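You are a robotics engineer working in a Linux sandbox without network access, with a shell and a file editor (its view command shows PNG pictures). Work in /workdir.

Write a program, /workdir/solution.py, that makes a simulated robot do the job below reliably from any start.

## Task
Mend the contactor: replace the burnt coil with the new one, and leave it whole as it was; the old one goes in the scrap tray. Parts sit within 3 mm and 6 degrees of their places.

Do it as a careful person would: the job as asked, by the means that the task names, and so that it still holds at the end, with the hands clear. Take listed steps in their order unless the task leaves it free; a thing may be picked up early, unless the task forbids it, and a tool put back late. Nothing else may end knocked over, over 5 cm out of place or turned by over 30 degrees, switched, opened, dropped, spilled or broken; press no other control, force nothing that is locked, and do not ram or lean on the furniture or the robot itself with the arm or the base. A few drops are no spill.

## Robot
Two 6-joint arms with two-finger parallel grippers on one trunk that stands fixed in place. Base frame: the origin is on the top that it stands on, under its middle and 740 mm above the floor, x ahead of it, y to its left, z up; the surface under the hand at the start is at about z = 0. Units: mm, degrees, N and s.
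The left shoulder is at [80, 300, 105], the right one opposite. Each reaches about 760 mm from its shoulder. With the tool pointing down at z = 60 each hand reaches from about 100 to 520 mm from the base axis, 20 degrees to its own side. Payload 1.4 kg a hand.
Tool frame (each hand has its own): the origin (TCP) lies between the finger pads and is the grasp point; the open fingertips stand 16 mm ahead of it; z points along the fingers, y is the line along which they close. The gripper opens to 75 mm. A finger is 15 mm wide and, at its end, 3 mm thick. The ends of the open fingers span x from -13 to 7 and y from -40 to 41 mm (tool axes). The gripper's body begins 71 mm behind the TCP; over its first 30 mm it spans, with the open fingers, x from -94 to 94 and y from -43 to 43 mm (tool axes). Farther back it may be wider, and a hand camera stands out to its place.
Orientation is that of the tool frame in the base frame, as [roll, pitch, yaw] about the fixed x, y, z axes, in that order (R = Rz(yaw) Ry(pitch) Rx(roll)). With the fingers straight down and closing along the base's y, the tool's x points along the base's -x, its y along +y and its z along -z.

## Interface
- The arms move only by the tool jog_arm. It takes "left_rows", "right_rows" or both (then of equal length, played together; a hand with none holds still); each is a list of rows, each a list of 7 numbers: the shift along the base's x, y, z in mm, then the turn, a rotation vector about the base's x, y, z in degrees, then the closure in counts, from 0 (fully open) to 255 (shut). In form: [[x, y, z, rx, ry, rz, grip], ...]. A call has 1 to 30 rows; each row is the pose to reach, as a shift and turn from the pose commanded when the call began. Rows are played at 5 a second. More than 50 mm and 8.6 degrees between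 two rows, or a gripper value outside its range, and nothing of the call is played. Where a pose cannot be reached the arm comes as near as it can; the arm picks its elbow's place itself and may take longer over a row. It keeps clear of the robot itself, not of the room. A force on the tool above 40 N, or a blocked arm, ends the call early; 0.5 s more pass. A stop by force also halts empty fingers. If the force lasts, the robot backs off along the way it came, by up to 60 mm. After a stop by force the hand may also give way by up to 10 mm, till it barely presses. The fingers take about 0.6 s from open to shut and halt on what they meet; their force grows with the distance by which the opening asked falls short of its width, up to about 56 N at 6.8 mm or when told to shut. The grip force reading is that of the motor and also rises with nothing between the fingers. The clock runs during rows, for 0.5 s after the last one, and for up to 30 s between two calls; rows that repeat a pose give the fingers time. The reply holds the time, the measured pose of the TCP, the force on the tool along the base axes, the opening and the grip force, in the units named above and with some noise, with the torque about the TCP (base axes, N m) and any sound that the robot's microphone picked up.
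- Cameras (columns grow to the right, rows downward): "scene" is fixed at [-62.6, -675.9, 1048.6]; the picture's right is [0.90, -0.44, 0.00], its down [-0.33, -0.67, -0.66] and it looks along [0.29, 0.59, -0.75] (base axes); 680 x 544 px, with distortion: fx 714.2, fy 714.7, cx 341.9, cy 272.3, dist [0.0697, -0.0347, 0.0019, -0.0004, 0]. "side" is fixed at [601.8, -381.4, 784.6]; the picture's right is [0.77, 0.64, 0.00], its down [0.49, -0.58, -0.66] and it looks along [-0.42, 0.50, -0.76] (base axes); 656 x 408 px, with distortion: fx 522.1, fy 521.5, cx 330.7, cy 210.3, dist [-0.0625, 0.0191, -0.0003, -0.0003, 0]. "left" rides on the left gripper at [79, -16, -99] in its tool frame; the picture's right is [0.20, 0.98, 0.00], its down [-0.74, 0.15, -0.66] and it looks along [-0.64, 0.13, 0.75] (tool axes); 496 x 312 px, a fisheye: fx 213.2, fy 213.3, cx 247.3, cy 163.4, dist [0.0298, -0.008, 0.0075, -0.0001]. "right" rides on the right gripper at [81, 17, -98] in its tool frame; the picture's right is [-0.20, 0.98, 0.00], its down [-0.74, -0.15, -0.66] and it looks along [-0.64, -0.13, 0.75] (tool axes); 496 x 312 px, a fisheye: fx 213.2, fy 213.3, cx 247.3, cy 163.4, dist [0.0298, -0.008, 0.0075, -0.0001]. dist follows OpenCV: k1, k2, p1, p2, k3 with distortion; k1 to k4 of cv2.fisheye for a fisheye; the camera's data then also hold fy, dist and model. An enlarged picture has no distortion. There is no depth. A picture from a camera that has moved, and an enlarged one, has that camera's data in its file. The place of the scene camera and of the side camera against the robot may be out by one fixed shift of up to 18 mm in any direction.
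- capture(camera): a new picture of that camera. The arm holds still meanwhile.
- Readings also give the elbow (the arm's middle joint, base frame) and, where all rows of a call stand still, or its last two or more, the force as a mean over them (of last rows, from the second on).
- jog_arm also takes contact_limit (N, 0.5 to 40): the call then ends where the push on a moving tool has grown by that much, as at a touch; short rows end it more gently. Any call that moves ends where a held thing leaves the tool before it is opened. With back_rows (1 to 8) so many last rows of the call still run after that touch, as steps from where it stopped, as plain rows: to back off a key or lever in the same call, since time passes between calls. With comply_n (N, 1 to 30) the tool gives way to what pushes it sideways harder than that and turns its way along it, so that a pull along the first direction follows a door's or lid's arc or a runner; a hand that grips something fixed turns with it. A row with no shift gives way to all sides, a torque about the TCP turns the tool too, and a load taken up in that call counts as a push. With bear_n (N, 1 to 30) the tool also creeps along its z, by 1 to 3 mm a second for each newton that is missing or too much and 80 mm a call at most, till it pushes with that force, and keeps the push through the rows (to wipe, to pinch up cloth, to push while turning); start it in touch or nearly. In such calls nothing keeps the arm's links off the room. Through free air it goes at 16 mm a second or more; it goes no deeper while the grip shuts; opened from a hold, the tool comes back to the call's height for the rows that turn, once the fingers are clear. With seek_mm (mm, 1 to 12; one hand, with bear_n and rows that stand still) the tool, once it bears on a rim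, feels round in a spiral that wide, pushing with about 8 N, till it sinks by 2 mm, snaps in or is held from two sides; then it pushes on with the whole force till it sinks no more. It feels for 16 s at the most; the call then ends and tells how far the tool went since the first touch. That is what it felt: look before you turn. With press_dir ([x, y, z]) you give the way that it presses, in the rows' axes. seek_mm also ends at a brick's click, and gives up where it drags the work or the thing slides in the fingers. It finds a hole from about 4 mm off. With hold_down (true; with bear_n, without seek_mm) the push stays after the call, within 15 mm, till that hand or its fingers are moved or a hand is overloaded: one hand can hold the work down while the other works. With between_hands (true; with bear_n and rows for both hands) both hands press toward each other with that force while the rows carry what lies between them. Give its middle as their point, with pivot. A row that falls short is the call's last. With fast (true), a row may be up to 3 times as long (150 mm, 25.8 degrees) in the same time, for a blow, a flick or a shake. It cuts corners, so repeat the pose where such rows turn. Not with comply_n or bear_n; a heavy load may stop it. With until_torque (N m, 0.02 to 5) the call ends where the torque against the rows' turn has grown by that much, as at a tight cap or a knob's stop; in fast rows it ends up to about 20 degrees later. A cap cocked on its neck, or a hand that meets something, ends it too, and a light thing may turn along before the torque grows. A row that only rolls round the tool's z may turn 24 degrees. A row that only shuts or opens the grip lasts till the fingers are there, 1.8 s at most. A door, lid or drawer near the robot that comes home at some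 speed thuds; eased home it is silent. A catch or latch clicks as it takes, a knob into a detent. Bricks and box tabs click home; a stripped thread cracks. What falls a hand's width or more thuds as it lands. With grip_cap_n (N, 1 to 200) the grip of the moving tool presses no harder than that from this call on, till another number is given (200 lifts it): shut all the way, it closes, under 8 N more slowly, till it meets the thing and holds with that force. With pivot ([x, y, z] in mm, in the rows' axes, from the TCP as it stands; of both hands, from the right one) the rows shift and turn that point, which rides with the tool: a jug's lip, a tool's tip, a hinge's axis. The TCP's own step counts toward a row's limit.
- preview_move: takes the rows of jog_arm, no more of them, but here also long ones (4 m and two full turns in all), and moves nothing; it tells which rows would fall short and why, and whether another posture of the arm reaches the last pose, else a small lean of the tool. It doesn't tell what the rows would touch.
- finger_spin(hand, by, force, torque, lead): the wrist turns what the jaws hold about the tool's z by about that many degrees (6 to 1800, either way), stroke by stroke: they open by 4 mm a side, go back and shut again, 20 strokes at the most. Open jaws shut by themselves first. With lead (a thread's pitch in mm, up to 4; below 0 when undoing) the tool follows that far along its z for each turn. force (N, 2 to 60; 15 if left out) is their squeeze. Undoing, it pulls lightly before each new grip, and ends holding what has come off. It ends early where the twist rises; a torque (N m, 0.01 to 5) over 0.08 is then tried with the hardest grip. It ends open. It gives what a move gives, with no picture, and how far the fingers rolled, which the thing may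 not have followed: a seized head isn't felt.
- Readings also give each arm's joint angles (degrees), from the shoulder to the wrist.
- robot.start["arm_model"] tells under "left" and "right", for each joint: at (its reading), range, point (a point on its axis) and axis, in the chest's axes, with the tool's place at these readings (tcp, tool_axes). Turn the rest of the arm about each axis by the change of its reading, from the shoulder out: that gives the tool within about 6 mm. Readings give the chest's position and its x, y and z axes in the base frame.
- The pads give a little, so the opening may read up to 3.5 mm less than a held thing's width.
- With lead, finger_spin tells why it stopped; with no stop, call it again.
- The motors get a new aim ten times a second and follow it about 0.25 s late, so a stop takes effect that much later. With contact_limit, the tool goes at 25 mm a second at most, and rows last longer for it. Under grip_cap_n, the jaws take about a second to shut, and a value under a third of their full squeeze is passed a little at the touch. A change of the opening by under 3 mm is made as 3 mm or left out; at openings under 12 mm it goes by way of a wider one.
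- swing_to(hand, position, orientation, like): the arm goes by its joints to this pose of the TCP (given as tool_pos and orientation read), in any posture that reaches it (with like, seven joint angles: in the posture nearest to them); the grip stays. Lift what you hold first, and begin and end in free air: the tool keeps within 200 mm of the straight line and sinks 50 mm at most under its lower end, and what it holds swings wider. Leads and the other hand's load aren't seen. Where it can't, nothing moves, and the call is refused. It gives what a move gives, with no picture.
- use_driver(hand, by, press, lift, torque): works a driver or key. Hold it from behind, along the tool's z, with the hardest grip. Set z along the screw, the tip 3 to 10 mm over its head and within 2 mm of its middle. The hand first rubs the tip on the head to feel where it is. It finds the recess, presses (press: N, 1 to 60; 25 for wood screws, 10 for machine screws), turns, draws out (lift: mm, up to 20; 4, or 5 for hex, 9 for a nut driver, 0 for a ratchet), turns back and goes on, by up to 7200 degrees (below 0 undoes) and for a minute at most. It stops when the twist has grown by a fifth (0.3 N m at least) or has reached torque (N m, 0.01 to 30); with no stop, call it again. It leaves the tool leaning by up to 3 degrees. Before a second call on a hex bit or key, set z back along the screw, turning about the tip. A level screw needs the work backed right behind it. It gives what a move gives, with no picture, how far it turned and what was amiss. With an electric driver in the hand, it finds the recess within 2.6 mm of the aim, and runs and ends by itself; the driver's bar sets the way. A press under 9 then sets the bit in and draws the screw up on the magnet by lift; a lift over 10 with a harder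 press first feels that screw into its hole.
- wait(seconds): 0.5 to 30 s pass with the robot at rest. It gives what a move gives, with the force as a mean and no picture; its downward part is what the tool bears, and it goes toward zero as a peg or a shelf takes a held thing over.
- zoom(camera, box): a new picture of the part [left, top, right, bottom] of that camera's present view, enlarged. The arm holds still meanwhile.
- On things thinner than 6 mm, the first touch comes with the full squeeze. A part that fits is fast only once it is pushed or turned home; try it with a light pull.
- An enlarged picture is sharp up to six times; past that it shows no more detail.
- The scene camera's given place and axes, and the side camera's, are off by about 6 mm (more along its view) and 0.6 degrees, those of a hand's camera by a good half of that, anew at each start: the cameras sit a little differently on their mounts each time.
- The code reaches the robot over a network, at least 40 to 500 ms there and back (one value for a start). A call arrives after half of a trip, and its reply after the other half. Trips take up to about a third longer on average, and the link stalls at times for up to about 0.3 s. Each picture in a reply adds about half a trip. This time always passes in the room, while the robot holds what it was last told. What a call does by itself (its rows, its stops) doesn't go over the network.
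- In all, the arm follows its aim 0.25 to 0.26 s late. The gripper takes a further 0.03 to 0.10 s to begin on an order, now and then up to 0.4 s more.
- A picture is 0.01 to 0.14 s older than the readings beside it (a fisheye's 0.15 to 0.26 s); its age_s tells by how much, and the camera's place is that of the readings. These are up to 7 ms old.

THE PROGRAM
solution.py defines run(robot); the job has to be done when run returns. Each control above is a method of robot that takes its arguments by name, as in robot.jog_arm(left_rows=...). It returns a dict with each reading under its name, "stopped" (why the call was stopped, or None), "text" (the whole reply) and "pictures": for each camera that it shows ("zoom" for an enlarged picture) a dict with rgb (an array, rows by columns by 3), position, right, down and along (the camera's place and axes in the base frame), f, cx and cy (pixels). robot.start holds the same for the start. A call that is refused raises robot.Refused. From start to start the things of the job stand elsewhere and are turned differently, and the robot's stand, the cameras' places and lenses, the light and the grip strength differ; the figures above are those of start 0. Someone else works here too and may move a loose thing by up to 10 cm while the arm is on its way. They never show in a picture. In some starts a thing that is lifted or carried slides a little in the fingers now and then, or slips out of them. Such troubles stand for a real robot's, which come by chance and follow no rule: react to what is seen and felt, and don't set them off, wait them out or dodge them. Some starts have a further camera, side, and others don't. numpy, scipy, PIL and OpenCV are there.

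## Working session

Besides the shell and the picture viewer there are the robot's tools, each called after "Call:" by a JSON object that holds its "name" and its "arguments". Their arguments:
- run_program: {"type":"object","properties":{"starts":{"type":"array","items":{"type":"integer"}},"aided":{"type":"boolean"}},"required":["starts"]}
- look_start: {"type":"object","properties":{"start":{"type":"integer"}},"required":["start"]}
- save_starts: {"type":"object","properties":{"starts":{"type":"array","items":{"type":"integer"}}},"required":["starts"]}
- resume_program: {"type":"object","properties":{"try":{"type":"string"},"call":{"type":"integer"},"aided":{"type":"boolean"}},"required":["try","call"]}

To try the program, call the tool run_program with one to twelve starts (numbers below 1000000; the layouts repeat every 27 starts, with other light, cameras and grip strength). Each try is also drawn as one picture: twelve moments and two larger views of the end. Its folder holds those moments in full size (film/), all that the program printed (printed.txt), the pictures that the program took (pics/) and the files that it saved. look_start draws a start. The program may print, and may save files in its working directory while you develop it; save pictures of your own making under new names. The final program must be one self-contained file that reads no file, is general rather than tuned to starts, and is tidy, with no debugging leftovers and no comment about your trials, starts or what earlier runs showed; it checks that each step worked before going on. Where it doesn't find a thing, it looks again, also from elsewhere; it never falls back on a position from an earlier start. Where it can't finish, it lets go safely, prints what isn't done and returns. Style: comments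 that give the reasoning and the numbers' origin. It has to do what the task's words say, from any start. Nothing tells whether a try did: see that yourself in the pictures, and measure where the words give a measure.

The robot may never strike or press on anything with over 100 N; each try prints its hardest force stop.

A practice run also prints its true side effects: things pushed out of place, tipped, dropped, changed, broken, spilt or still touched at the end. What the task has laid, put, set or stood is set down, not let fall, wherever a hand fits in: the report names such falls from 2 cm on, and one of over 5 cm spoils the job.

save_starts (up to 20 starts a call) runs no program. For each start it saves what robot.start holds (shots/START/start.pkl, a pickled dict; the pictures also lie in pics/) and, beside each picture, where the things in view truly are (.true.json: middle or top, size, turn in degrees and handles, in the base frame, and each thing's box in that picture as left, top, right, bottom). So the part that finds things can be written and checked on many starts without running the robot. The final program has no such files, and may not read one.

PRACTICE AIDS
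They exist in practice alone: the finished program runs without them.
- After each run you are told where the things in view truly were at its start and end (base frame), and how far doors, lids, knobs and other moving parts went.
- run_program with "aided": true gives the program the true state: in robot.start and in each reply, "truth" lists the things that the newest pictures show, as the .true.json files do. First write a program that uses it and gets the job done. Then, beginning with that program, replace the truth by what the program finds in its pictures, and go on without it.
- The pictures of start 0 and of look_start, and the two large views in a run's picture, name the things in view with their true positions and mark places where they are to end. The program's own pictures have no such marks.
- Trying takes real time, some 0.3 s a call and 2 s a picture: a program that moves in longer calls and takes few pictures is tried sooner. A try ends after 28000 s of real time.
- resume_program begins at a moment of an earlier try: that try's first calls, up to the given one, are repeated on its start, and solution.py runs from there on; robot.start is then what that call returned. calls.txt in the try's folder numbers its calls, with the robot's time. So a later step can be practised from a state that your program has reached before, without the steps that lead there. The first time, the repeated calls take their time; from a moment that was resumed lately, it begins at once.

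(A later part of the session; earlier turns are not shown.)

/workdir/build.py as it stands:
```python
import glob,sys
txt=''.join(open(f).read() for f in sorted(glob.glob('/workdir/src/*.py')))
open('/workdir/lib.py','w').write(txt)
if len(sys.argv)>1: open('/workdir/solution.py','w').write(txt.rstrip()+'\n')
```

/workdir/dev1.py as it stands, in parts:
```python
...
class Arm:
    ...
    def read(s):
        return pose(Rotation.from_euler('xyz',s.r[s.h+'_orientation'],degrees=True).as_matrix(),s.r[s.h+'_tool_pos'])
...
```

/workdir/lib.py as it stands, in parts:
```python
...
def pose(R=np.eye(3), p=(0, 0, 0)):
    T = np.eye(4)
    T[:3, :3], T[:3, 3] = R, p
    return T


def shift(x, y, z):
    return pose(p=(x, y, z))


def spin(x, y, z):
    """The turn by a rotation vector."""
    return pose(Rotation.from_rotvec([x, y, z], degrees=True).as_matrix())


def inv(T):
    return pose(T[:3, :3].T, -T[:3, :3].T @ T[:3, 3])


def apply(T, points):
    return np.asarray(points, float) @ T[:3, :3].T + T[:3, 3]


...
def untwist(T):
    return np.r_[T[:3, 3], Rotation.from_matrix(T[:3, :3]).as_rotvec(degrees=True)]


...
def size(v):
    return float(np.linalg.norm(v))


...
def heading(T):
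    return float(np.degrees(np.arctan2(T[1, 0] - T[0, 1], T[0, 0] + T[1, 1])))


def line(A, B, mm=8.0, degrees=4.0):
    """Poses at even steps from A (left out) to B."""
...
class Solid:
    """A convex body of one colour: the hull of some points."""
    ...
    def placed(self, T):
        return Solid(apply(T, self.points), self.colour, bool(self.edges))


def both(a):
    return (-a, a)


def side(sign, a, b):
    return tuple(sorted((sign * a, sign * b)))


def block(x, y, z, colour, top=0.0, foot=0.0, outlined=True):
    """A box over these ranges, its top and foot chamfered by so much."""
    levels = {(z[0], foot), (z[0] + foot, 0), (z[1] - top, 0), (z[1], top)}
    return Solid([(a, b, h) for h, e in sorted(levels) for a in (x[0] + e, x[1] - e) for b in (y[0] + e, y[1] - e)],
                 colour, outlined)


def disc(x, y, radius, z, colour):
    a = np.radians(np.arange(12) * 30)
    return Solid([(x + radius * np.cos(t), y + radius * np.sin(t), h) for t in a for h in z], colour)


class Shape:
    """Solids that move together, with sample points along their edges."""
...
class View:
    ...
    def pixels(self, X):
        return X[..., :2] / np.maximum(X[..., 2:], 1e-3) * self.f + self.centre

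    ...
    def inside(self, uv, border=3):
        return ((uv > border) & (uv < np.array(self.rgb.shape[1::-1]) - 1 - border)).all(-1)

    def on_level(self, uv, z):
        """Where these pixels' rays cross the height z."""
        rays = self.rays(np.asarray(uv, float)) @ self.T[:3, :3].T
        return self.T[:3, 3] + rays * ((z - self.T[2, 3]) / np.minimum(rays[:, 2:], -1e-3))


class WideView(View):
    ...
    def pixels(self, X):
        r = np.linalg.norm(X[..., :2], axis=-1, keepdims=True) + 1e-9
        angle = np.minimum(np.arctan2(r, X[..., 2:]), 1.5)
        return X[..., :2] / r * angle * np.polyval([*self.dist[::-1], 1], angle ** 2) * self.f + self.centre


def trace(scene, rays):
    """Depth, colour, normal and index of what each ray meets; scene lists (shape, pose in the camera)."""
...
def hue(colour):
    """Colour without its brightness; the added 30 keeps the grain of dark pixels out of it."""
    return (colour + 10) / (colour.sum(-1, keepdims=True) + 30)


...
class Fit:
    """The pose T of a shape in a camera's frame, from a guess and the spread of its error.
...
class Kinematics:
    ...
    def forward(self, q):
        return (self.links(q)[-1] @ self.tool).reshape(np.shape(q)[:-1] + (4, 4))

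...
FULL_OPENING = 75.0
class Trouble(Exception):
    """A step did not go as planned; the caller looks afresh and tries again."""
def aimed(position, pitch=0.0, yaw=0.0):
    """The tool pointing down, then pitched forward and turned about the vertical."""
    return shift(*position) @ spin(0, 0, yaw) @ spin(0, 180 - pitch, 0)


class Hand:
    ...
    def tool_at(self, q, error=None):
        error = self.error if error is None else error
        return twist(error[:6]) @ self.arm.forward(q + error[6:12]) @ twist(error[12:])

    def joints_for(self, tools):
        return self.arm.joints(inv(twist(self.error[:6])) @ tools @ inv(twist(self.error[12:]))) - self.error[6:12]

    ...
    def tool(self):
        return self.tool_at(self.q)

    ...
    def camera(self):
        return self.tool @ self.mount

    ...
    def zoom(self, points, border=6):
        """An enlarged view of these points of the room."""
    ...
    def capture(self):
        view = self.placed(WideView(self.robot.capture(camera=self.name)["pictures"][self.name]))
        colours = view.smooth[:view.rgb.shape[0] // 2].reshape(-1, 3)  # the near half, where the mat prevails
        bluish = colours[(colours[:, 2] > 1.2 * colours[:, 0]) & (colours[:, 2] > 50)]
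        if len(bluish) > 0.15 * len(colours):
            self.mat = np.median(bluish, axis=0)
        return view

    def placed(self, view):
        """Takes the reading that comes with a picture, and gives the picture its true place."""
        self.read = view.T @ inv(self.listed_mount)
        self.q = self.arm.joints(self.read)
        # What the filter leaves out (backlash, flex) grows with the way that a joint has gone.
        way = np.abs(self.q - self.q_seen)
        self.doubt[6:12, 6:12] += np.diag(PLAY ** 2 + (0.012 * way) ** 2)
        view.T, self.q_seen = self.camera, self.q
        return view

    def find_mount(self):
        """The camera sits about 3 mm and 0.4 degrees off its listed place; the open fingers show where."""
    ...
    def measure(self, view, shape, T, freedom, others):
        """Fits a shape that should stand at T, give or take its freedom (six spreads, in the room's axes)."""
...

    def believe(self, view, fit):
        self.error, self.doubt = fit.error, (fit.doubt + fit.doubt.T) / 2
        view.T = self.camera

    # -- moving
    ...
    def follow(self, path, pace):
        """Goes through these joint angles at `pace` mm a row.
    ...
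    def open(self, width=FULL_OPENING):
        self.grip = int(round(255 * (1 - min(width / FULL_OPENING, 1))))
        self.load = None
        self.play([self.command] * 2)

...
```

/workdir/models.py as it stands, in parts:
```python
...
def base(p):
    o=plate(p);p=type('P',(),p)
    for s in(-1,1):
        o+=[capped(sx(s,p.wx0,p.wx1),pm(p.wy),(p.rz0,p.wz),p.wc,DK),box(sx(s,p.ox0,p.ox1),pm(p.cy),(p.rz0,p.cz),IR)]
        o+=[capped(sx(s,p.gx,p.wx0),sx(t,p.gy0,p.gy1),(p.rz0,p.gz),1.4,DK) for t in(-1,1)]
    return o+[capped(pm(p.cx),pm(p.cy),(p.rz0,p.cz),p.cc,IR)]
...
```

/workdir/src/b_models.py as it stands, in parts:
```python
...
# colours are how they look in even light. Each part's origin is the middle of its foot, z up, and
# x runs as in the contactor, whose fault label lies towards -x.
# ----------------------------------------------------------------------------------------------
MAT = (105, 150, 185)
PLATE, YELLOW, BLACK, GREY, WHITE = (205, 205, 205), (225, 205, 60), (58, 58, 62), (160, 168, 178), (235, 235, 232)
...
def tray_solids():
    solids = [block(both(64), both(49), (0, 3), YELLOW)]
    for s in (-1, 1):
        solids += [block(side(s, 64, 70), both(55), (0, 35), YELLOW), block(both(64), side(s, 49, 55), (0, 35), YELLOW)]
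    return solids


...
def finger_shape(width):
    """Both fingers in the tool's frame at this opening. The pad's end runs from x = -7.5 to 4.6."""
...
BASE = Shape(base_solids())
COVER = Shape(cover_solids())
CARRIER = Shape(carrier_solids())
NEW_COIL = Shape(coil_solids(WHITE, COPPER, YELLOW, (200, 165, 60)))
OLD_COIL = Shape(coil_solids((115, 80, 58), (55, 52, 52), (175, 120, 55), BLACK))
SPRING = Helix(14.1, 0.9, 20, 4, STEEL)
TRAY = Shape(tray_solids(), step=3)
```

View /workdir/v/a.png

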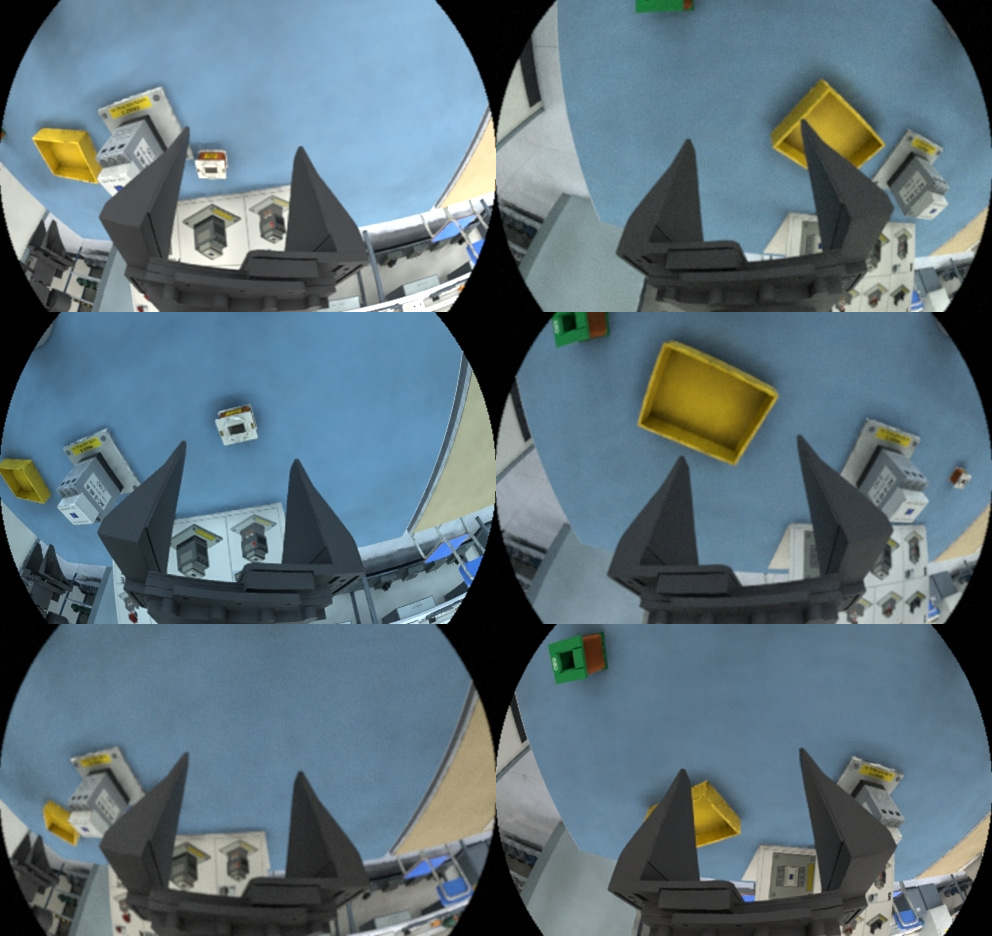

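```bash
cd /workdir && cat > src/f_bench.py <<'EOF'
# ----------------------------------------------------------------------------------------------
# The bench: what stands where, and how things are found on it.
# ----------------------------------------------------------------------------------------------

CELL = 4  # mm; the chart of the table covers what the hands can reach and the leaflet behind it
CELLS = np.stack(np.meshgrid(np.arange(70, 760, CELL), np.arange(-620, 620, CELL), [0.0], indexing="ij"), -1)[:, :, 0]
FIXED = (0.05, 0.05, 0.05, 0.02, 0.02, 0.02)  # freedom of the bolted base, in mm and degrees
SEATED = (1.5, 1.5, 1.5, 2, 2, 3)
STANDING = (4, 4, 0.7, 0.7, 0.7, 5)
ASKEW = (5, 5, 3, 5, 5, 8)
GOOD = 0.5  # a true fit finds 60 to 95 % of a shape's edges, a false one seldom 40 %
PAD = np.array([-4.0, 0, 6])  # the middle of the pads' outer part, in the tool's frame


class Thing:
    def __init__(self, name, shape, T=None, bulk=None):
        self.name, self.shape, self.T = name, shape, T
        self.bulk = bulk or [solid for solid in shape.solids if np.ptp(solid.points, axis=0).min() > 1]
        self.rests = [shift(-shape.middle[0], -shape.middle[1], 0)]  # how it may lie, its middle over the origin
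        self.symmetry = 180

    def distance(self, points):
        """No more than each point's distance from the thing, and negative inside it."""
        local = apply(inv(self.T), points)
        gap = np.maximum(self.shape.low - local, local - self.shape.high).max(-1)
        near = gap < 70
        if near.any():
            gap[near] = np.min([(local[near] @ solid.planes[:, :3].T + solid.planes[:, 3]).max(1)
                                for solid in self.bulk], axis=0)
        return gap

    @property
    def middle(self):
        return apply(self.T, self.shape.middle)


class Part(Thing):
    """A loose part.

    seat is the height of its foot in the contactor, and entry how far above that it meets its guides.
    It is gripped at the height pad, across one of its widths (a dict by the turn of the fingers about
    its z), best with the hand pitched forward by pitch.
    """

    def __init__(self, name, shape, seat, entry, pad, widths, pitch, force=60, symmetry=180):
        hull = Solid(shape.hull, MAT, outlined=False)
        super().__init__(name, shape, bulk=[hull])
        self.seat, self.entry, self.force, self.symmetry = seat, entry, force, symmetry
        ways = [(turn, tilt) for turn in range(0, 360, 15) if turn % 180 in widths for tilt in range(-180, 180, 5)]
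        self.grasps = np.array([aimed((0, 0, pad), tilt, turn) @ shift(*-PAD) for turn, tilt in ways])
        self.widths = np.array([widths[turn % 180] for turn, _ in ways])
        self.awkward = np.array([abs(tilt - pitch) / 10 for _, tilt in ways])
        steps = [np.linspace(a, b, int((b - a) / 10) + 2) for a, b in zip(shape.low, shape.high)]
        grid = np.stack(np.meshgrid(*steps), -1).reshape(-1, 3)
        self.skin = grid[((grid == shape.low) | (grid == shape.high)).any(1)]
        # It can lie on each face of its hull that its middle stands over.
        for normal, offset in zip(hull.planes[:, :3], hull.planes[:, 3]):
            height = -(normal @ shape.middle + offset)
            others = np.sort(hull.planes[:, :3] @ (shape.middle + height * normal) + hull.planes[:, 3])[-2]
            if others < -0.8 and normal[2] > -0.99 and normal @ (1, 0.1, 0) > -0.01:
                turn = Rotation.align_vectors([(0, 0, -1), (1, 0.3, 0)], [normal, (1, 0.3, 0.1)], weights=[1e6, 1])[0]
                self.rests.append(pose(turn.as_matrix(), (0, 0, height)) @ shift(*-shape.middle))


def unlike(seen, colour):
    """0 for pixels of this colour, 1 for clearly different ones. Shade counts for little, hue for much."""
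    shade = np.log((seen.sum(-1) + 30) / (np.sum(colour, -1) + 30))
    return 1 - np.exp(-((hue(seen) - hue(np.asarray(colour, float))) ** 2).sum(-1) / 0.07 ** 2 - (shade / 0.9) ** 2)


def patches(mask):
    """The connected patches of a mask of the chart, each as the points of its cells."""
    count, labels = cv2.connectedComponents(mask.astype(np.uint8))
    return [CELLS[labels == k] for k in range(1, count)]


def box_about(centre, radius, height):
    return np.array([(centre[0] + radius * np.cos(a), centre[1] + radius * np.sin(a), z)
                     for a in np.radians(np.arange(0, 360, 45)) for z in (0, height)])


class Bench:
    def __init__(self):
        # Entries: the core's top is 26 mm over the coil's seat, the coil's ring 3 mm high, the carrier's
        # middle leg 14 mm long and the cover's guide walls 40 mm high. The coil's pad keeps the fingertips
        # over the base's rim. The wrist can only lift the cover clear when pitched by 20 degrees or more.
        self.old = Part("burnt coil", OLD_COIL, 20, 26, 19.5, {0: 46, 90: 38}, 20)
        self.new = Part("new coil", NEW_COIL, 20, 26, 19.5, {0: 46, 90: 38}, 20)
        self.spring = Part("spring", SPRING, 48, 3, 12, dict.fromkeys(range(0, 180, 15), 30), 15, force=20, symmetry=15)
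        self.carrier = Part("carrier", CARRIER, 54, 14, 31, {0: 40}, 15, symmetry=360)
        self.cover = Part("cover", COVER, 24, 40, 55, {0: 56}, 20, symmetry=360)
        self.parts = [self.old, self.new, self.spring, self.carrier, self.cover]
        self.base, self.tray = Thing("base", BASE), Thing("scrap tray", TRAY)
        self.leaflet = Thing("leaflet", LEAFLET)
        self.things = [self.base, self.tray, self.leaflet, Thing("robot", STAND, np.eye(4)), *self.parts]
        self.clutter = []  # whatever else stands on the table
        self.sights = []  # wide views, each with the hand's mat colour and what that hand had before its camera
        self.bare = np.zeros(CELLS.shape[:2], bool)

    def seat(self, part):
        return self.base.T @ shift(0, 0, part.seat)

    def standing(self, but=None):
        return [thing for thing in self.things + self.clutter if thing.T is not None and thing is not but]

    def scene(self, but=None):
        return [(thing.shape, thing.T) for thing in self.standing(but)]

    def clearance(self, points, but=None):
        return np.min([thing.distance(points) for thing in self.standing(but)], axis=0)

    # -- the chart

    def glance(self, hand):
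        self.sights.append((hand.capture(), hand.mat, hand.in_front()))

    def colours(self, view, mat, height=0):
        """The colour that a view shows at each cell, in the light that makes the mat look as listed."""
        X = apply(inv(view.T), CELLS + (0, 0, height))
        uv = view.pixels(X).astype(np.float32)
        # The lens's picture ends 65 degrees from its axis.
        shown = view.inside(uv) & (X[..., 2] > np.cos(np.radians(60)) * np.linalg.norm(X, axis=-1))
        return cv2.remap(view.smooth, uv[..., 0], uv[..., 1], cv2.INTER_LINEAR) * (MAT / mat), shown, X

    def yellow_patches(self, height):
        """Yellow things in the newest sight, largest first, as they would lie at this height."""
        seen, shown, _ = self.colours(*self.sights[-1][:2], height)
        yellow = shown & (seen[..., 1] > 1.7 * seen[..., 2] + 10) & (np.abs(seen[..., 0] / (seen[..., 1] + 1) - 1.15) < 0.3)
        return sorted(patches(cv2.morphologyEx(yellow.astype(np.uint8), cv2.MORPH_CLOSE, np.ones((3, 3)))), key=len)[::-1]

    def chart(self):
        """Marks the bare mat, and returns the patches that neither it nor a known thing accounts for."""
        self.bare[:], self.clutter = False, []
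        open_to_view = np.zeros_like(self.bare)
        for view, mat, in_front in self.sights:
            seen, shown, X = self.colours(view, mat)
            hidden = np.zeros_like(shown)
            scene = in_front + [(shape, inv(view.T) @ T) for shape, T in self.scene()]
            hidden[shown] = trace(scene, X[shown] / X[shown][:, 2:])[3] >= 0
            shade = seen.sum(-1) / sum(MAT)
            self.bare |= shown & ~hidden & (np.linalg.norm(hue(seen) - hue(np.array(MAT)), axis=-1) < 0.04) & (shade > 0.4)
            open_to_view |= shown & (cv2.dilate(hidden.astype(np.uint8), np.ones((5, 5))) == 0)
        odd = cv2.morphologyEx((open_to_view & ~self.bare).astype(np.uint8), cv2.MORPH_OPEN, np.ones((4, 4)))
        found = [patch for patch in patches(odd) if np.ptp(patch, axis=0).max() < 260]  # more is the table's edge
        self.clutter = [Thing("something", Shape([Solid(np.vstack([patch, patch + (0, 0, 55)]), GREY, False)]), np.eye(4))
                        for patch in found]
        return found

    def place_leaflet(self):
        """Its foot is a rectangle without bare mat inside and with much of it along the front and the ends."""
        best, middle = 0, np.array(self.bare.shape[::-1]) / 2
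        depth, length = (int(side / CELL) for side in (LEAFLET.high - LEAFLET.low)[:2])
        for angle in range(-40, 41):
            M = cv2.getRotationMatrix2D(tuple(middle), -angle, 1)
            bare = cv2.warpAffine(self.bare.astype(np.float32), M, self.bare.shape[::-1])
            inner, outer = (cv2.boxFilter(bare, -1, (length + 2 * band, depth + 2 * band), normalize=False,
                                          borderType=cv2.BORDER_CONSTANT) for band in (0, 3))
            score = outer - 2 * inner
            if score.max() > best:
                row, column = np.unravel_index(score.argmax(), score.shape)
                column, row = cv2.invertAffineTransform(M) @ (column, row, 1)
                best = score.max()
                self.leaflet.T = shift(*(CELLS[0, 0] + (CELL * row, CELL * column, 0))) @ spin(0, 0, angle)

    # -- single things

    def recognise(self, hand, thing, centre, reach, rests):
        """Looks for a thing within reach of a point. Returns a fit, or None.

        Its picture in each lie and heading is slid over a close view; the best few matches are then fitted.
        """
        radius = size(thing.shape.high - thing.shape.low) / 2
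        view = hand.zoom(box_about(centre, reach + 0.7 * radius, thing.shape.high[2]), border=0)
        n = 124
        seen = cv2.resize(view.smooth, (n, n), interpolation=cv2.INTER_AREA) * (MAT / hand.mat)
        uv = (np.stack(np.meshgrid(np.arange(n), np.arange(n)), -1).reshape(-1, 2) + 0.5) * np.array(view.rgb.shape[1::-1]) / n - 0.5
        rays, others = view.rays(uv), self.scene(but=thing)
        _, behind, _, which = trace([(shape, inv(view.T) @ T) for shape, T in others] + hand.in_front(), rays)
        usable = ((which < 0) | ((which == 0) & (self.base.T is not None))).reshape(n, n)
        unexplained, gains, matches = unlike(seen, behind.reshape(n, n, 3)), {}, []
        for rest in rests:
            middle = np.r_[centre[:2], apply(rest, thing.shape.middle)[2]]
            anchor = np.abs(uv - view.pixels(apply(inv(view.T), middle))).sum(1).argmin()
            places = view.on_level(uv, middle[2])
            for turn in range(0, 180 if rest is thing.rests[0] and thing.shape is not WHOLE else 360, 15):
                T = spin(0, 0, turn) @ rest
                _, colour, _, hit = trace([(thing.shape, inv(view.T) @ shift(*centre[:2], 0) @ T)], rays)
                score = np.zeros((n, n))
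                for c in map(tuple, np.unique(colour[hit == 0], axis=0)):
                    if c not in gains:
                        gains[c] = ((unexplained - unlike(seen, c)) * usable).astype(np.float32)
                    mask = ((colour == c).all(1) & (hit == 0)).reshape(n, n).astype(np.float32)
                    score += cv2.filter2D(gains[c], -1, mask, anchor=(int(anchor % n), int(anchor // n)),
                                          borderType=cv2.BORDER_CONSTANT)
                score = np.where(np.linalg.norm(places - middle, axis=1) < reach, score.ravel(), 0)
                if score.max() > 0.1 * (hit == 0).sum():
                    matches.append((score.max(), shift(*places[score.argmax(), :2], 0) @ T))
        freedom = ASKEW if len(rests) > 1 else (6, 6, 0.5, 0.3, 0.3, 8)
        fits = [hand.measure(view, thing.shape, T, freedom, others) for _, T in sorted(matches, key=lambda m: -m[0])[:4]]
        return max((fit for fit in fits if fit.quality > GOOD), key=lambda fit: fit.quality, default=None)


EOF
cat >> src/b_models.py <<'EOF'
EOF
python3 - <<'EOF'
s=open('/workdir/src/b_models.py').read()
s=s.replace('''TRAY = Shape(tray_solids(), step=3)
''','''TRAY = Shape(tray_solids(), step=3)
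WHOLE = Shape(BASE.solids + [solid.placed(shift(0, 0, 24)) for solid in COVER.solids])
LEAFLET = Shape([Solid([(x, y, z) for x, z in ((-97, 0), (97, 0), (30, 265)) for y in both(210)], WHITE, False)])
# The robot's own mast and the plates under its arms, with 10 mm to spare.
STAND = Shape([disc(0, 0, 58, (0, 90), BLACK), disc(0, 0, 40, (90, 900), BLACK)]
              + [block((10, 110), side(s, 190, 410), (0, 20), BLACK) for s in (-1, 1)], step=100)
''')
open('/workdir/src/b_models.py','w').write(s)
s=open('/workdir/src/e_hand.py').read()
s=s.replace('''        view.T, self.q_seen = self.camera, self.q
        return view''','''        view.T, self.q_seen = self.camera, self.q
        return view''')
s=s.replace('''    def believe(self, view, fit):
        self.error, self.doubt = fit.error, (fit.doubt + fit.doubt.T) / 2
        view.T = self.camera
''','''    def believe(self, fit):
        self.error, self.doubt = fit.error, (fit.doubt + fit.doubt.T) / 2
''')
open('/workdir/src/e_hand.py','w').write(s)
EOF
cat > src/g_planner.py <<'EOF'
# ----------------------------------------------------------------------------------------------
# Planning: which hand, which grasp, where to set a part down, and the way there.
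# ----------------------------------------------------------------------------------------------

FREE_AIR = 12  # mm kept between a travelling hand, or its load, and anything else


def hand_balls(side):
    """Centres and radii of balls that fill the gripper's body, the camera on its stick and the wrist."""
    return np.array([(x, y, -86, 20) for x in (-76, -48, -20, 4) for y in (-46, -15, 15, 46)]
                    + [(30, -5 * side, -92, 12), (55, -11 * side, -95, 12), (79, -16 * side, -99, 20)]
                    + [(-44, 0, z, 45) for z in (-130, -170, -210, -250)], float)


@lru_cache(maxsize=None)
def finger_points(width):
    return Shape(finger_shape(width).solids, step=4).points


def carried(tools, points):
    """Points of the tool's frame, for each of an array of tool poses."""
    return points @ tools[:, :3, :3].transpose(0, 2, 1) + tools[:, None, :3, 3]


def raised(T, height):
    return shift(0, 0, height) @ T


def opening(width):
    """The fingers' opening for taking or leaving something: 10 mm free on each side."""
    return round(min(width + 20, FULL_OPENING))


class Planner:
    def __init__(self, bench, hands):
        self.bench, self.hands = bench, hands

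    def room(self, points, but=None):
        """For each pose, the least distance of these points from the table and the things."""
        return np.minimum(self.bench.clearance(points, but), points[..., 2])

    def body_room(self, hand, q):
        balls, links = hand_balls(hand.side), hand.arm.links(q)
        forearm = np.linspace(*hand.arm.points[2:4], 6)
        centres = np.concatenate([carried(hand.tool_at(q), balls[:, :3]), carried(links[2], forearm)], axis=1)
        return (self.room(centres) - np.r_[balls[:, 3], [50] * 6]).min(1)

    def strain(self, hand, q):
        """What a posture costs: nearness to a joint's limit, a stretched elbow, a wrist turned far."""
        slack = hand.slack(q)
        cost = (np.maximum(10 - slack, 0) / 3 + np.maximum(45 - q[..., 2], 0) / 8
                + (q[..., 5] / 60) ** 2 + ((q[..., 4] - 90) / 40) ** 2)
        return np.where((slack > 2.5) & (q[..., 2] > 15), cost, np.inf)

    def column(self, hand, part, T, grasp, width):
        """How far a hand must rise from this grasp to be in free air, empty and loaded.

        None where the straight way up and down is blocked or out of reach.
        """
        was, part.T = part.T, T
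        try:
            lifts = np.arange(0, 135, 5)
            tools = np.array([raised(T @ grasp, lift) for lift in lifts])
            q = hand.joints_for(tools)
            reach = np.cumprod(np.isfinite(self.strain(hand, q))).sum()
            if reach < 3:
                return None
            tools, q = tools[:reach], q[:reach]
            body = self.body_room(hand, q)
            if body[0] < 4:
                return None
            wide, shut = (self.room(carried(tools, finger_points(w)), part).min(1) for w in (opening(width), round(width)))
            gap = np.linspace((0, -37, 16), (0, 37, 16), 9)
            over = part.distance(carried(tools, np.vstack([gap, finger_points(opening(width))]))).min(1)
            load = self.room(carried(tools, apply(inv(grasp), part.skin)), part).min(1)
        finally:
            part.T = was
        tops = [np.min(rooms, axis=0) >= FREE_AIR for rooms in ((body, wide, over), (body, shut, load))]
        if not all(top.any() for top in tops):
            return None
        way = slice(0, max(top.argmax() for top in tops) + 1)
        if body[way].min() < 4 or min(wide[way].min(), shut[way].min()) < 1:
            return None
        return [lifts[top.argmax()] for top in tops]

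    def grasps(self, part, T):
        """Every (cost, hand, grasp, width) within reach for the part at T, cheapest first."""
        tools = T @ part.grasps
        usable = np.flatnonzero((tools[:, 2, 2] < -0.6) & (np.abs(tools[:, 2, 1]) < 0.45))
        found = []
        for hand in self.hands:
            cost = self.strain(hand, hand.joints_for(tools[usable])) + part.awkward[usable]
            found += [(c, hand, part.grasps[k], part.widths[k]) for c, k in zip(cost, usable) if np.isfinite(c)]
        return sorted(found, key=lambda choice: choice[0])

    def spots(self, part):
        """Places of bare mat with room for the part and the fingers, and what each costs."""
        bench, radius = self.bench, size((part.shape.high - part.shape.low)[:2]) / 2
        bare = CELL * cv2.distanceTransform(np.pad(bench.bare, 1).astype(np.uint8), cv2.DIST_L2, 5)[1:-1, 1:-1]
        points = CELLS[::6, ::6][bare[::6, ::6] > radius + 12]
        gap = bench.clearance(points + (0, 0, 4), but=part) - radius
        offset = apply(inv(bench.base.T), points)
        # Close by, but not crowded, and not where the camera hangs while a hand is in the contactor.
        cost = (np.linalg.norm(offset, axis=1) / 60 + np.maximum(90 - gap, 0) / 10
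                + 4 * ((np.abs(offset[:, 1]) < 90) & (offset[:, 0] > -220)) + np.maximum(offset[:, 0] - 30, 0) / 30)
        return points[gap > 25], cost[gap > 25]

    def goals(self, part, place, lie):
        """Poses of the part, with their costs, for a place: its seat, the tray or the table."""
        if place == "seat":
            goals = [self.bench.seat(part) @ spin(0, 0, turn) for turn in range(0, 360, part.symmetry)]
            return np.array(goals), np.zeros(len(goals))
        if place == "tray":
            goals = [self.bench.tray.T @ shift(0, 0, 3) @ spin(0, 0, turn) @ lie for turn in range(0, 360, 15)]
            return np.array(goals), np.zeros(len(goals))
        points, cost = self.spots(part)
        turned = np.array([spin(0, 0, turn) @ lie for turn in range(0, 360, 30)])
        goals = np.tile(turned, (len(points), 1, 1))
        goals[:, :3, 3] += np.repeat(points, len(turned), axis=0)
        return goals, np.repeat(cost, len(turned))

    def destination(self, hand, part, grasp, width, goals, suits=None):
        """The cheapest of these goals that the hand reaches with this grasp, as (cost, pose), or None."""
        goals, cost = goals
        if len(goals):
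            cost = cost + self.strain(hand, hand.joints_for(goals @ grasp))
            tried = 0
            for k in np.argsort(cost)[:np.isfinite(cost).sum()]:
                if suits is None or suits(goals[k]):
                    if self.column(hand, part, goals[k], grasp, width):
                        return cost[k], goals[k]
                    tried += 1
                    if tried == 25:
                        break
        return None

    def stages(self, part, place):
        """Where the part may go next, best first, as (place, goals, test): its goal, or a stop on the way."""
        upright = part.rests[0]
        yield place, self.goals(part, place, upright), None
        table = self.goals(part, "table", upright)
        if place != "table":
            # From the stop, some hand must be able to finish the way with one grasp.
            final, finishing = self.goals(part, place, upright), []
            for _, hand, grasp, width in self.grasps(part, final[0][0]) + self.grasps(part, final[0][len(final[0]) // 2]):
                if sum(other[0] is hand for other in finishing) < 4 and self.destination(hand, part, grasp, width, final):
                    finishing.append((hand, grasp, width))
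            cost = table[1] + np.min([self.strain(hand, hand.joints_for(table[0] @ grasp)) for hand, grasp, _ in finishing]
                                     or [np.full(len(table[0]), np.inf)], axis=0)
            yield "table", (table[0], cost), lambda T: any(self.column(hand, part, T, *rest) for hand, *rest in finishing)
        yield "table", table, None

    def taking(self, part, place):
        """The hand and grasp with which the part comes nearest to its place, as (hand, grasp, width)."""
        choices, free = self.grasps(part, part.T), {}
        for _, goals, suits in self.stages(part, place):
            found = []
            for k, (cost, hand, grasp, width) in enumerate(choices[:150]):
                if k not in free:
                    free[k] = self.column(hand, part, part.T, grasp, width)
                end = free[k] and self.destination(hand, part, grasp, width, goals, suits)
                if end:
                    found.append((cost + end[0], k))
                if len(found) == 5:
                    break
            if found:
                return choices[min(found)[1]][1:]
        raise Trouble(f"no hand can get at the {part.name}")

    def leaving(self, hand, place):
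        """Where the hand takes its load, as (place, pose)."""
        for where, goals, suits in self.stages(hand.load, place):
            end = self.destination(hand, hand.load, inv(hand.hold), hand.width, goals, suits)
            if end:
                return where, end[1]
        raise Trouble(f"there is no place for the {hand.load.name}")

    def route(self, hand, goal):
        """Joint angles along a free way to these: direct, or else as low and as short as can be found."""
        points = finger_points(round(hand.width))[::2]
        if hand.load:
            points = np.vstack([points, apply(hand.hold, hand.load.skin)])

        def room(q):
            return np.minimum(self.room(carried(hand.tool_at(q), points)).min(1), self.body_room(hand, q))

        def via(T, offset):
            """The posture for a shifted pose; at its limit the wrist stops, and the tool pitches forward."""
            q = hand.joints_for(shift(*offset) @ T)
            return np.clip(q, hand.arm.limits[:, 0] + 2, hand.arm.limits[:, 1] - 2)
        ends = np.array([hand.q, goal])
        needed = min(FREE_AIR, room(ends).min()) - 2
        start, end = hand.tool_at(ends)
        half, ways = hand.tool_at(ends.mean(0)), [ends]
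        for height in min(start[2, 3], end[2, 3]) + np.array([0, 15, 30, 50, 75, 100, 130, 170, 220]):
            up = [via(T, (0, 0, max(height - T[2, 3], 0))) for T in (start, end)]
            for x, y in [(0, 0)] + [(r * a, r * b) for r in (70, 140) for a, b in ((1, 0), (-1, 0), (0, 1), (0, -1))]:
                ways.append(np.array([hand.q, up[0], via(half, (x, y, height - half[2, 3])), up[1], goal]))

        def cost(way):
            tools = hand.tool_at(way)[:, :3, 3]
            return np.linalg.norm(np.diff(tools, axis=0), axis=1).sum() + tools[:, 2].max()
        for way in sorted((way for way in ways if np.isfinite(way).all()), key=cost):
            # 1.5 degrees of a joint move the tool by about 10 mm.
            path = np.vstack([np.linspace(a, b, int(np.abs(b - a).max() / 1.5) + 2)[1:] for a, b in zip(way, way[1:])])
            if room(path[::4]).min() >= needed and room(path).min() >= needed:
                return path
        raise Trouble("no free way")


EOF
cat > src/h_job.py <<'EOF'
# ----------------------------------------------------------------------------------------------
# The job.
# ----------------------------------------------------------------------------------------------

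# Lookouts of the left hand (mirrored for the right): position, pitch, yaw. The first is also where a hand
# waits. The first two are high over and well short of anything on the table; the others need a planned way.
LOOKOUTS = [((220, 300, 165), 0, -10), ((220, 190, 185), 8, -55), ((320, 300, 200), 15, -50), ((250, 60, 210), 20, -25),
            ((210, 360, 165), 0, 35)]


def gap_between(shape, A, B):
    """How far the corners of a shape at A are from those at B: sideways at its foot, and in height."""
    foot = np.array([(x, y, 0) for x in (shape.low[0], shape.high[0]) for y in (shape.low[1], shape.high[1])])
    gap = apply(A, foot) - apply(B, foot)
    return np.linalg.norm(gap[:, :2], axis=1).max(), gap[:, 2].mean()


class Job:
    def __init__(self, robot):
        self.hands = [Hand(robot, "left", 1), Hand(robot, "right", -1)]
        self.bench = Bench()
        self.planner = Planner(self.bench, self.hands)
        self.busy = None  # the hand that is away from its first lookout

    # -- getting about

    def lookout(self, hand, k):
        (x, y, z), pitch, yaw = LOOKOUTS[k]
        return aimed((x, hand.side * y, z), pitch, hand.side * yaw)

    def travel(self, hand, tool):
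        """Takes a hand to a pose in free air. Only one hand is out over the work at a time."""
        if self.busy is not hand:
            self.withdraw()
        self.busy = hand
        hand.follow(self.planner.route(hand, hand.joints_for(tool)), 20 if hand.load else 32)

    def withdraw(self):
        if self.busy:
            self.travel(self.busy, self.lookout(self.busy, 0))
        self.busy = None

    # -- looking

    def look(self, hand, thing=None, freedom=STANDING):
        """One close view: corrects the hand by the base, and measures its load and this thing anew.

        Returns whether the thing was seen where it should be.
        """
        bench, load = self.bench, hand.load
        plate = apply(bench.base.T, BASE.hull)
        with_base = (thing is None and load is None) or size((hand.tool[:3, 3] - bench.base.middle)[:2]) < 70
        points = [plate] if with_base else []
        points += [apply(thing.T, thing.shape.hull)] if thing else []
        points += [apply(hand.tool @ hand.hold, load.shape.hull)] if load else []
        view = hand.zoom(np.vstack(points))
        if load:
            self.check_load(hand, view)
        if with_base:
            fit = hand.measure(view, BASE, bench.base.T, FIXED, bench.scene(but=bench.base))
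            if fit.quality > GOOD:
                hand.believe(fit)
            elif thing is None:
                return False
        if thing:
            fit = hand.measure(view, thing.shape, thing.T, freedom, bench.scene(but=thing))
            if fit.quality <= GOOD:
                return False
            hand.believe(fit)
            thing.T = fit.place
        return True

    def check_load(self, hand, view):
        """Measures how the part sits in the fingers. It can slide along the pads and turn between them."""
        part, fingers = hand.load, hand.in_front()[:1]
        for spread in ((1.5, 0.7, 1.5, 1.5, 2, 1.5), (6, 1, 6, 3, 10, 3)):
            fit = Fit(view, part.shape, inv(hand.mount) @ hand.hold, spread, fingers, inv(hand.hold) @ shift(*PAD))
            if fit.quality > GOOD:
                hand.hold = hand.mount @ fit.T
                return
        raise Trouble(f"the {part.name} is not seen in the fingers")

    def survey(self):
        """Finds the contactor, the leaflet, the tray and the new coil, and charts the bare mat."""
        bench = self.bench
        for hand in self.hands:
            hand.follow(hand.joints_for(line(raised(hand.tool, 0), self.lookout(hand, 0))), 32)
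            hand.find_mount()
            hand.open(12)  # nearly shut, the fingers hide least
        whole = Thing("contactor", WHOLE)
        for k in (0, 1):
            for hand in self.hands:
                if bench.base.T is None:
                    self.travel(hand, self.lookout(hand, k))
                    bench.glance(hand)
                    # The fault label, 18 x 80 mm, lies 54 mm from the middle of the plate.
                    for patch in [p for p in bench.yellow_patches(8) if 20 < len(p) < 200][:4]:
                        fit = bench.recognise(hand, whole, patch.mean(0), 70, whole.rests)
                        if fit:
                            hand.believe(fit)
                            bench.base.T = shift(*fit.place[:2, 3], 0) @ spin(0, 0, heading(fit.place))
                            break
        if bench.base.T is None:
            raise Trouble("the contactor was not found")
        for part in (bench.old, bench.spring, bench.carrier, bench.cover):
            part.T = bench.seat(part)
        bench.sights.clear()
        for hand in self.hands:
            for k in (1, 0):
                self.view_from(hand, k)
        bench.chart()
        bench.place_leaflet()
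        for thing in (bench.tray, bench.new):
            self.find(thing, fresh=False)

    def view_from(self, hand, k):
        self.travel(hand, self.lookout(hand, k))
        self.look(hand)
        self.bench.glance(hand)

    def find(self, thing, fresh=True):
        """Looks for a thing wherever the chart has an odd patch, and from ever more lookouts."""
        bench, last = self.bench, thing.T
        thing.T = None
        for k in range(len(LOOKOUTS)):
            if fresh or k > 1:
                for hand in self.hands:
                    self.view_from(hand, k)
            centres = [patch.mean(0) for patch in bench.chart()]
            for centre in centres:
                hand = min(self.hands, key=lambda hand: size(hand.camera[:3, 3] - centre))
                bench.clutter = []
                fit = bench.recognise(hand, thing, centre, 40, thing.rests[:1])
                if fit:
                    hand.believe(fit)
                    thing.T = fit.place
                    bench.chart()
                    return
        raise Trouble(f"the {thing.name} was not found")


EOF
python3 build.py
cat > dev2.py <<'EOF'
import sys,pickle,time,os;sys.path.insert(0,'/workdir')
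import lib
from lib import *
from dv import draw
np.set_printoptions(precision=2,suppress=True,linewidth=220)
LOG=open('log.txt','w');N=[0]
def log(*a): print(*a,file=LOG,flush=True)
NAMES={id(getattr(lib,n)):n for n in 'BASE COVER CARRIER NEW_COIL OLD_COIL SPRING TRAY WHOLE'.split()}
class Spy:
    def __init__(s,rb): s.rb,s.start,s.n,s.t=rb,rb.start,0,0
    def __getattr__(s,name):
        if name=='Refused': return s.rb.Refused
        f=getattr(s.rb,name)
        def g(**k):
            r=f(**k);s.n+=1;N[0]=s.n;s.t=r.get('time',s.t)
            extra=[l for l in r['text'].split('\n') if 'sound' in l or 'hear' in l]
            if r['stopped'] or extra: log(f'[{s.n}] !! {name}',r['stopped'],extra)
            return r
        return g
FITS=[]
_fit=Fit.__init__
def fit(self,view,shape,guess,spread,others=(),about=np.eye(4),wide=1):
    _fit(self,view,shape,guess,spread,others,about,wide)
    n=NAMES.get(id(shape),'fingers')
    log(f'[{N[0]}]   fit {n} q={self.quality:.2f} n={self.count} f={view.f:.0f} d={untwist(inv(guess)@self.T).round(1)}')
    FITS.append(dict(call=N[0],name=n,guess=guess,T=self.T,q=self.quality,spread=spread,about=about,wide=wide,
       others=[(NAMES.get(id(s),getattr(s,'width',None)),T) for s,T in others]))
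Fit.__init__=fit
def dump(): pickle.dump(FITS,open('fits.pkl','wb'))
def chartpic(b,name):
    im=np.zeros(b.bare.shape+(3,),np.uint8);im[b.bare]=(180,120,60)
    for t in b.standing():
        im[t.distance(CELLS+(0,0,2))<0]//=2
        im[t.distance(CELLS+(0,0,2))<0]+=np.array((0,0,120) if t.name=='something' else (0,120,0),np.uint8)
    cv2.imwrite(name,cv2.resize(im[::-1,::-1],None,fx=2,fy=2,interpolation=cv2.INTER_NEAREST))
EOF
cat > solution.py <<'EOF'
import sys;sys.path.insert(0,'/workdir')
from dev2 import *
def run(robot):
    j=Job(Spy(robot));t=time.process_time()
    try: j.survey()
    except Trouble as e: print('TROUBLE',e)
    chartpic(j.bench,'chart.png');dump()
    print([(t.name[:5],*t.middle[:2].round().tolist(),round(heading(t.T)-90)) for t in j.bench.standing() if t.name[:3] in('bas','scr','lea','new','som')],round(time.process_time()-t))
EOF
```

```text
(no output)
```

Call:
{"name": "run_program", "arguments": {"starts": [1,2]}}

```text
start 1: the program ran to its end; ended at 35 s after 30 calls; force stops 0; side effects: none; picture: runs/011_start1/film.png
truly, at the start (base frame, mm): new coil middle [133.0, -31.0, 16.0], turned 52.0 degrees; contactor cover middle [250.0, -20.0, 69.0], turned -90.0 degrees; scrap tray top [269.0, -176.0, 3.0], turned -88.0 degrees; scrap tray middle [269.0, -176.0, 18.0], turned -88.0 degrees; leaflet middle [485.0, -103.0, 133.0], turned -88.0 degrees; green coil middle [100.0, -480.0, 25.0], turned 9.0 degrees
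truly, at the end (base frame, mm): new coil middle [133.0, -31.0, 16.0], turned 52.0 degrees; contactor cover middle [250.0, -20.0, 69.0], turned -90.0 degrees; scrap tray top [269.0, -176.0, 3.0], turned -88.0 degrees; scrap tray middle [269.0, -176.0, 18.0], turned -88.0 degrees; green coil middle [100.0, -480.0, 25.0], turned 9.0 degrees; leaflet middle [485.0, -103.0, 133.0], turned -88.0 degrees
[('base', 254.0, -30.0, -93), ('scrap', 274.0, -189.0, 0), ('leafl', 494.0, -124.0, -90), ('new c', 145.0, -36.0, 50), ('somet', 92.0, -544.0, -90), ('somet', 104.0, 546.0, -90), ('somet', 428.0, 614.0, -90), ('somet', 464.0, 614.0, -90), ('somet', 576.0, 594.0, -90)] 10

start 2: the program crashed; ended at 101 s after 85 calls; force stops 0; side effects: none; picture: runs/011_start2/film.png
truly, at the start (base frame, mm): new coil middle [449.0, 88.0, 16.0], turned 144.0 degrees; contactor cover middle [350.0, 80.0, 69.0], turned -90.0 degrees; scrap tray top [263.0, -184.0, 3.0], turned -90.0 degrees; scrap tray middle [263.0, -184.0, 18.0], turned -90.0 degrees; green coil middle [200.0, -380.0, 25.0], turned 9.0 degrees; leaflet middle [603.0, 7.0, 133.0], turned -90.0 degrees
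truly, at the end (base frame, mm): new coil middle [449.0, 88.0, 16.0], turned 144.0 degrees; contactor cover middle [350.0, 80.0, 69.0], turned -90.0 degrees; scrap tray top [263.0, -184.0, 3.0], turned -90.0 degrees; green coil middle [200.0, -380.0, 25.0], turned 9.0 degrees; scrap tray middle [263.0, -184.0, 18.0], turned -90.0 degrees
Traceback (most recent call last):
  File "solution.py", line 5, in run
    try: j.survey()
         ~~~~~~~~^^
  File "/workdir/lib.py", line 1261, in survey
    self.find(thing, fresh=False)
    ~~~~~~~~~^^^^^^^^^^^^^^^^^^^^
  File "/workdir/lib.py", line 1275, in find
    self.view_from(hand, k)
    ~~~~~~~~~~~~~~^^^^^^^^^
  File "/workdir/lib.py", line 1265, in view_from
    self.look(hand)
    ~~~~~~~~~^^^^^^
  File "/workdir/lib.py", line 1203, in look
    view = hand.zoom(np.vstack(points))
  File "/workdir/lib.py", line 619, in zoom
    reply = self.robot.zoom(camera=self.name, box=[int(v) for v in (*low, *high)])
  File "/workdir/dev2.py", line 15, in g
    r=f(**k);s.n+=1;N[0]=s.n;s.t=r.get('time',s.t)
Refused: the op, or a key or number that it needs
```

```bash
cd /workdir && wc -l src/*.py && grep -n "" runs/011_start2/log.txt | cut -c1-120 | head -60; tail -3 runs/011_start2/calls.txt; ls runs/011_start2/pics/*.png | head -30; cat runs/011_start1/log.txt | cut -c1-120
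```

```text
  186 src/a_geometry.py
   99 src/b_models.py
  182 src/c_vision.py
   81 src/d_kinematics.py
  187 src/e_hand.py
  202 src/f_bench.py
  210 src/g_planner.py
  141 src/h_job.py
 1288 total
1:[2]   fit fingers q=0.85 n=249 f=393 d=[ 1.4  0.4  2.6 -0.3  0.5  0. ]
2:[5]   fit fingers q=0.71 n=249 f=399 d=[ 2.8 -1.6 -0.8  0.6  0.8  0.3]
3:[9]   fit WHOLE q=0.35 n=1288 f=444 d=[-33.2 -52.5 -48.7  -7.1   1.9   7.3]
4:[9]   fit WHOLE q=0.30 n=1357 f=444 d=[-32.9  -3.6 -51.3  -3.   -2.7  -1.6]
5:[9]   fit WHOLE q=0.27 n=383 f=444 d=[-63.5 -21.   37.2  -2.7   4.3   8.8]
6:[9]   fit WHOLE q=0.22 n=754 f=444 d=[18.5 44.1 38.3  0.9 -5.2 -2.4]
7:[11]   fit WHOLE q=0.26 n=1525 f=490 d=[  7.5  24.9 -39.7   5.4  -3.4 -14.4]
8:[11]   fit WHOLE q=0.27 n=1541 f=490 d=[ 33.7   1.2 -28.6  -2.   -1.8   0.1]
9:[11]   fit WHOLE q=0.25 n=1678 f=490 d=[ 12.6 -14.2 -53.   -6.7   0.4   4.2]
10:[11]   fit WHOLE q=0.17 n=1505 f=490 d=[  8.3 -26.8 -49.9  -1.4  -5.    9. ]
11:[15]   fit WHOLE q=0.25 n=1326 f=581 d=[ 11.9  22.8 -28.9   4.3   1.    4.9]
12:[15]   fit WHOLE q=0.19 n=1338 f=581 d=[ -5.2  22.3 -31.6   4.1   0.5   8.3]
13:[15]   fit WHOLE q=0.22 n=1646 f=581 d=[ 22.   28.2 -31.7   5.5  -6.    9.3]
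14:[15]   fit WHOLE q=0.25 n=1312 f=581 d=[ -2.2  42.  -37.2   1.3  -2.9  -4.1]
15:[16]   fit WHOLE q=0.90 n=1956 f=116 d=[ -9.4 -28.   11.4   1.9   1.7  13.6]
16:[16]   fit WHOLE q=0.64 n=1888 f=116 d=[ -2.9  -4.6 -11.5   0.   -1.7  -4.7]
17:[16]   fit WHOLE q=0.42 n=2158 f=116 d=[ 14.6 130.2 -15.2  10.4  -3.1 -27.2]
18:[16]   fit WHOLE q=0.91 n=1958 f=116 d=[-16.9 -36.5  11.2   2.1   1.5  -1.3]
19:[19]   fit BASE q=0.27 n=1162 f=813 d=[-15.2  16.4  -5.9   1.    0.2   0.1]
20:[22]   fit BASE q=0.33 n=1158 f=793 d=[-14.3  13.8 -10.4   1.4   0.7   0. ]
21:[26]   fit BASE q=0.88 n=692 f=1052 d=[-8.3  9.2  2.   1.2 -0.5  0.4]
22:[29]   fit BASE q=0.89 n=727 f=540 d=[10.2 -2.3 -0.5 -0.4 -0.1 -0.3]
23:[36]   fit TRAY q=0.99 n=503 f=548 d=[-4.2  2.3  4.1 -0.1  0.1  1.6]
24:[36]   fit TRAY q=0.99 n=503 f=548 d=[  0.5   2.3   4.1  -0.1   0.2 -13.4]
25:[36]   fit TRAY q=0.99 n=503 f=548 d=[-1.9 -2.9  4.1 -0.2  0.1 16.6]
26:[36]   fit TRAY q=0.42 n=524 f=548 d=[ 9.  -7.8  3.2 -0.1 -0.4  1.5]
27:[53]   fit BASE q=0.25 n=1232 f=783 d=[-20.1  16.3  -6.7  -0.4   0.9   0. ]
28:[57]   fit BASE q=0.85 n=951 f=986 d=[-6.8 -2.5 -2.  -0.1  0.4  0.5]
29:[67]   fit BASE q=0.36 n=1080 f=762 d=[-18.7 -10.    2.2  -2.7   1.7  -1.3]
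30:[71]   fit BASE q=0.94 n=826 f=748 d=[-3.8 -2.3  0.5  0.7  0.7 -0.1]
31:[81]   fit BASE q=0.86 n=773 f=267 d=[-16.2 -37.7 -12.5   0.4   1.1  -0.4]
82 94.3 s capture
83 97.7 s jog_arm
84 101.0 s jog_arm
runs/011_start2/pics/000_left.png
runs/011_start2/pics/000_right.png
runs/011_start2/pics/000_scene.png
runs/011_start2/pics/000_side.png
runs/011_start2/pics/002_zoom.png
runs/011_start2/pics/006_zoom.png
runs/011_start2/pics/009_left.png
runs/011_start2/pics/010_zoom.png
runs/011_start2/pics/011_zoom.png
runs/011_start2/pics/013_zoom.png
runs/011_start2/pics/017_right.png
runs/011_start2/pics/018_zoom.png
runs/011_start2/pics/019_zoom.png
runs/011_start2/pics/023_zoom.png
runs/011_start2/pics/024_left.png
runs/011_start2/pics/027_zoom.png
runs/011_start2/pics/028_left.png
runs/011_start2/pics/032_zoom.png
runs/011_start2/pics/033_right.png
runs/011_start2/pics/035_zoom.png
runs/011_start2/pics/036_right.png
runs/011_start2/pics/037_zoom.png
runs/011_start2/pics/039_zoom.png
runs/011_start2/pics/040_zoom.png
runs/011_start2/pics/041_zoom.png
runs/011_start2/pics/042_zoom.png
runs/011_start2/pics/043_zoom.png
runs/011_start2/pics/044_zoom.png
runs/011_start2/pics/045_zoom.png
runs/011_start2/pics/046_zoom.png
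[2]   fit fingers q=0.93 n=249 f=394 d=[-1.  -2.9  2.4 -0.1  0.3  0.1]
[5]   fit fingers q=0.59 n=249 f=400 d=[ 3.3  2.2  3.   0.1  0.5 -0. ]
[9]   fit WHOLE q=0.24 n=1528 f=214 d=[11.9 54.9  0.4 -1.3  1.9 -5.9]
[9]   fit WHOLE q=0.33 n=1407 f=214 d=[ 17.6  55.1  48.4   6.    1.2 -14.6]
[9]   fit WHOLE q=0.27 n=1957 f=214 d=[-39.7  11.9 -51.7  -5.9  -2.1  11.2]
[9]   fit WHOLE q=0.38 n=1811 f=214 d=[  8.6   1.6 -10.1   1.9   1.8  -5.6]
[10]   fit WHOLE q=0.76 n=1860 f=116 d=[  0.2 -17.9 -11.2   0.6  -5.4  31.9]
[10]   fit WHOLE q=0.50 n=1628 f=116 d=[  9.7 -12.8  -9.4   1.9  -0.8  15.1]
[10]   fit WHOLE q=0.88 n=2105 f=116 d=[-19.2  10.7  -8.4  -0.8   3.2  31. ]
[10]   fit WHOLE q=0.88 n=2109 f=116 d=[-16.   13.1  -8.6  -0.3   3.3  16.1]
[12]   fit BASE q=0.89 n=747 f=843 d=[ 3.6  4.1 -0.2  0.2 -0.   0.9]
[15]   fit BASE q=0.96 n=762 f=800 d=[-0.1 -0.  -0.  -0.1  0.1  0.2]
[19]   fit BASE q=0.84 n=917 f=790 d=[-12.1   2.1  -8.   -1.4   1.2   3.5]
[22]   fit BASE q=0.88 n=723 f=435 d=[-1.8  1.5 -0.7 -0.5 -0.1  0.1]
[27]   fit TRAY q=0.77 n=505 f=553 d=[-2.5 -0.2  1.8  1.  -0.2 -0.5]
[27]   fit TRAY q=0.76 n=505 f=553 d=[ 0.6 -2.3  1.8  1.  -0.1 14.5]
[27]   fit TRAY q=0.47 n=529 f=553 d=[-8.8 -4.5 -0.7 -0.3  0.2 -0.6]
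[27]   fit TRAY q=0.73 n=505 f=553 d=[  1.2  -2.8   1.9   1.   -0.3 -15.5]
[30]   fit NEW_COIL q=0.94 n=717 f=297 d=[ 0.4 -1.  -1.3  0.1 -0.2  4.6]
[30]   fit NEW_COIL q=0.94 n=720 f=297 d=[  0.2  -1.1  -1.3   0.1  -0.2 -10.3]
[30]   fit NEW_COIL q=0.94 n=716 f=297 d=[ 0.6 -0.9 -1.3  0.1 -0.2 19.6]
[30]   fit NEW_COIL q=0.95 n=720 f=297 d=[ -0.1  -1.1  -1.4   0.1  -0.3 -25.3]
```

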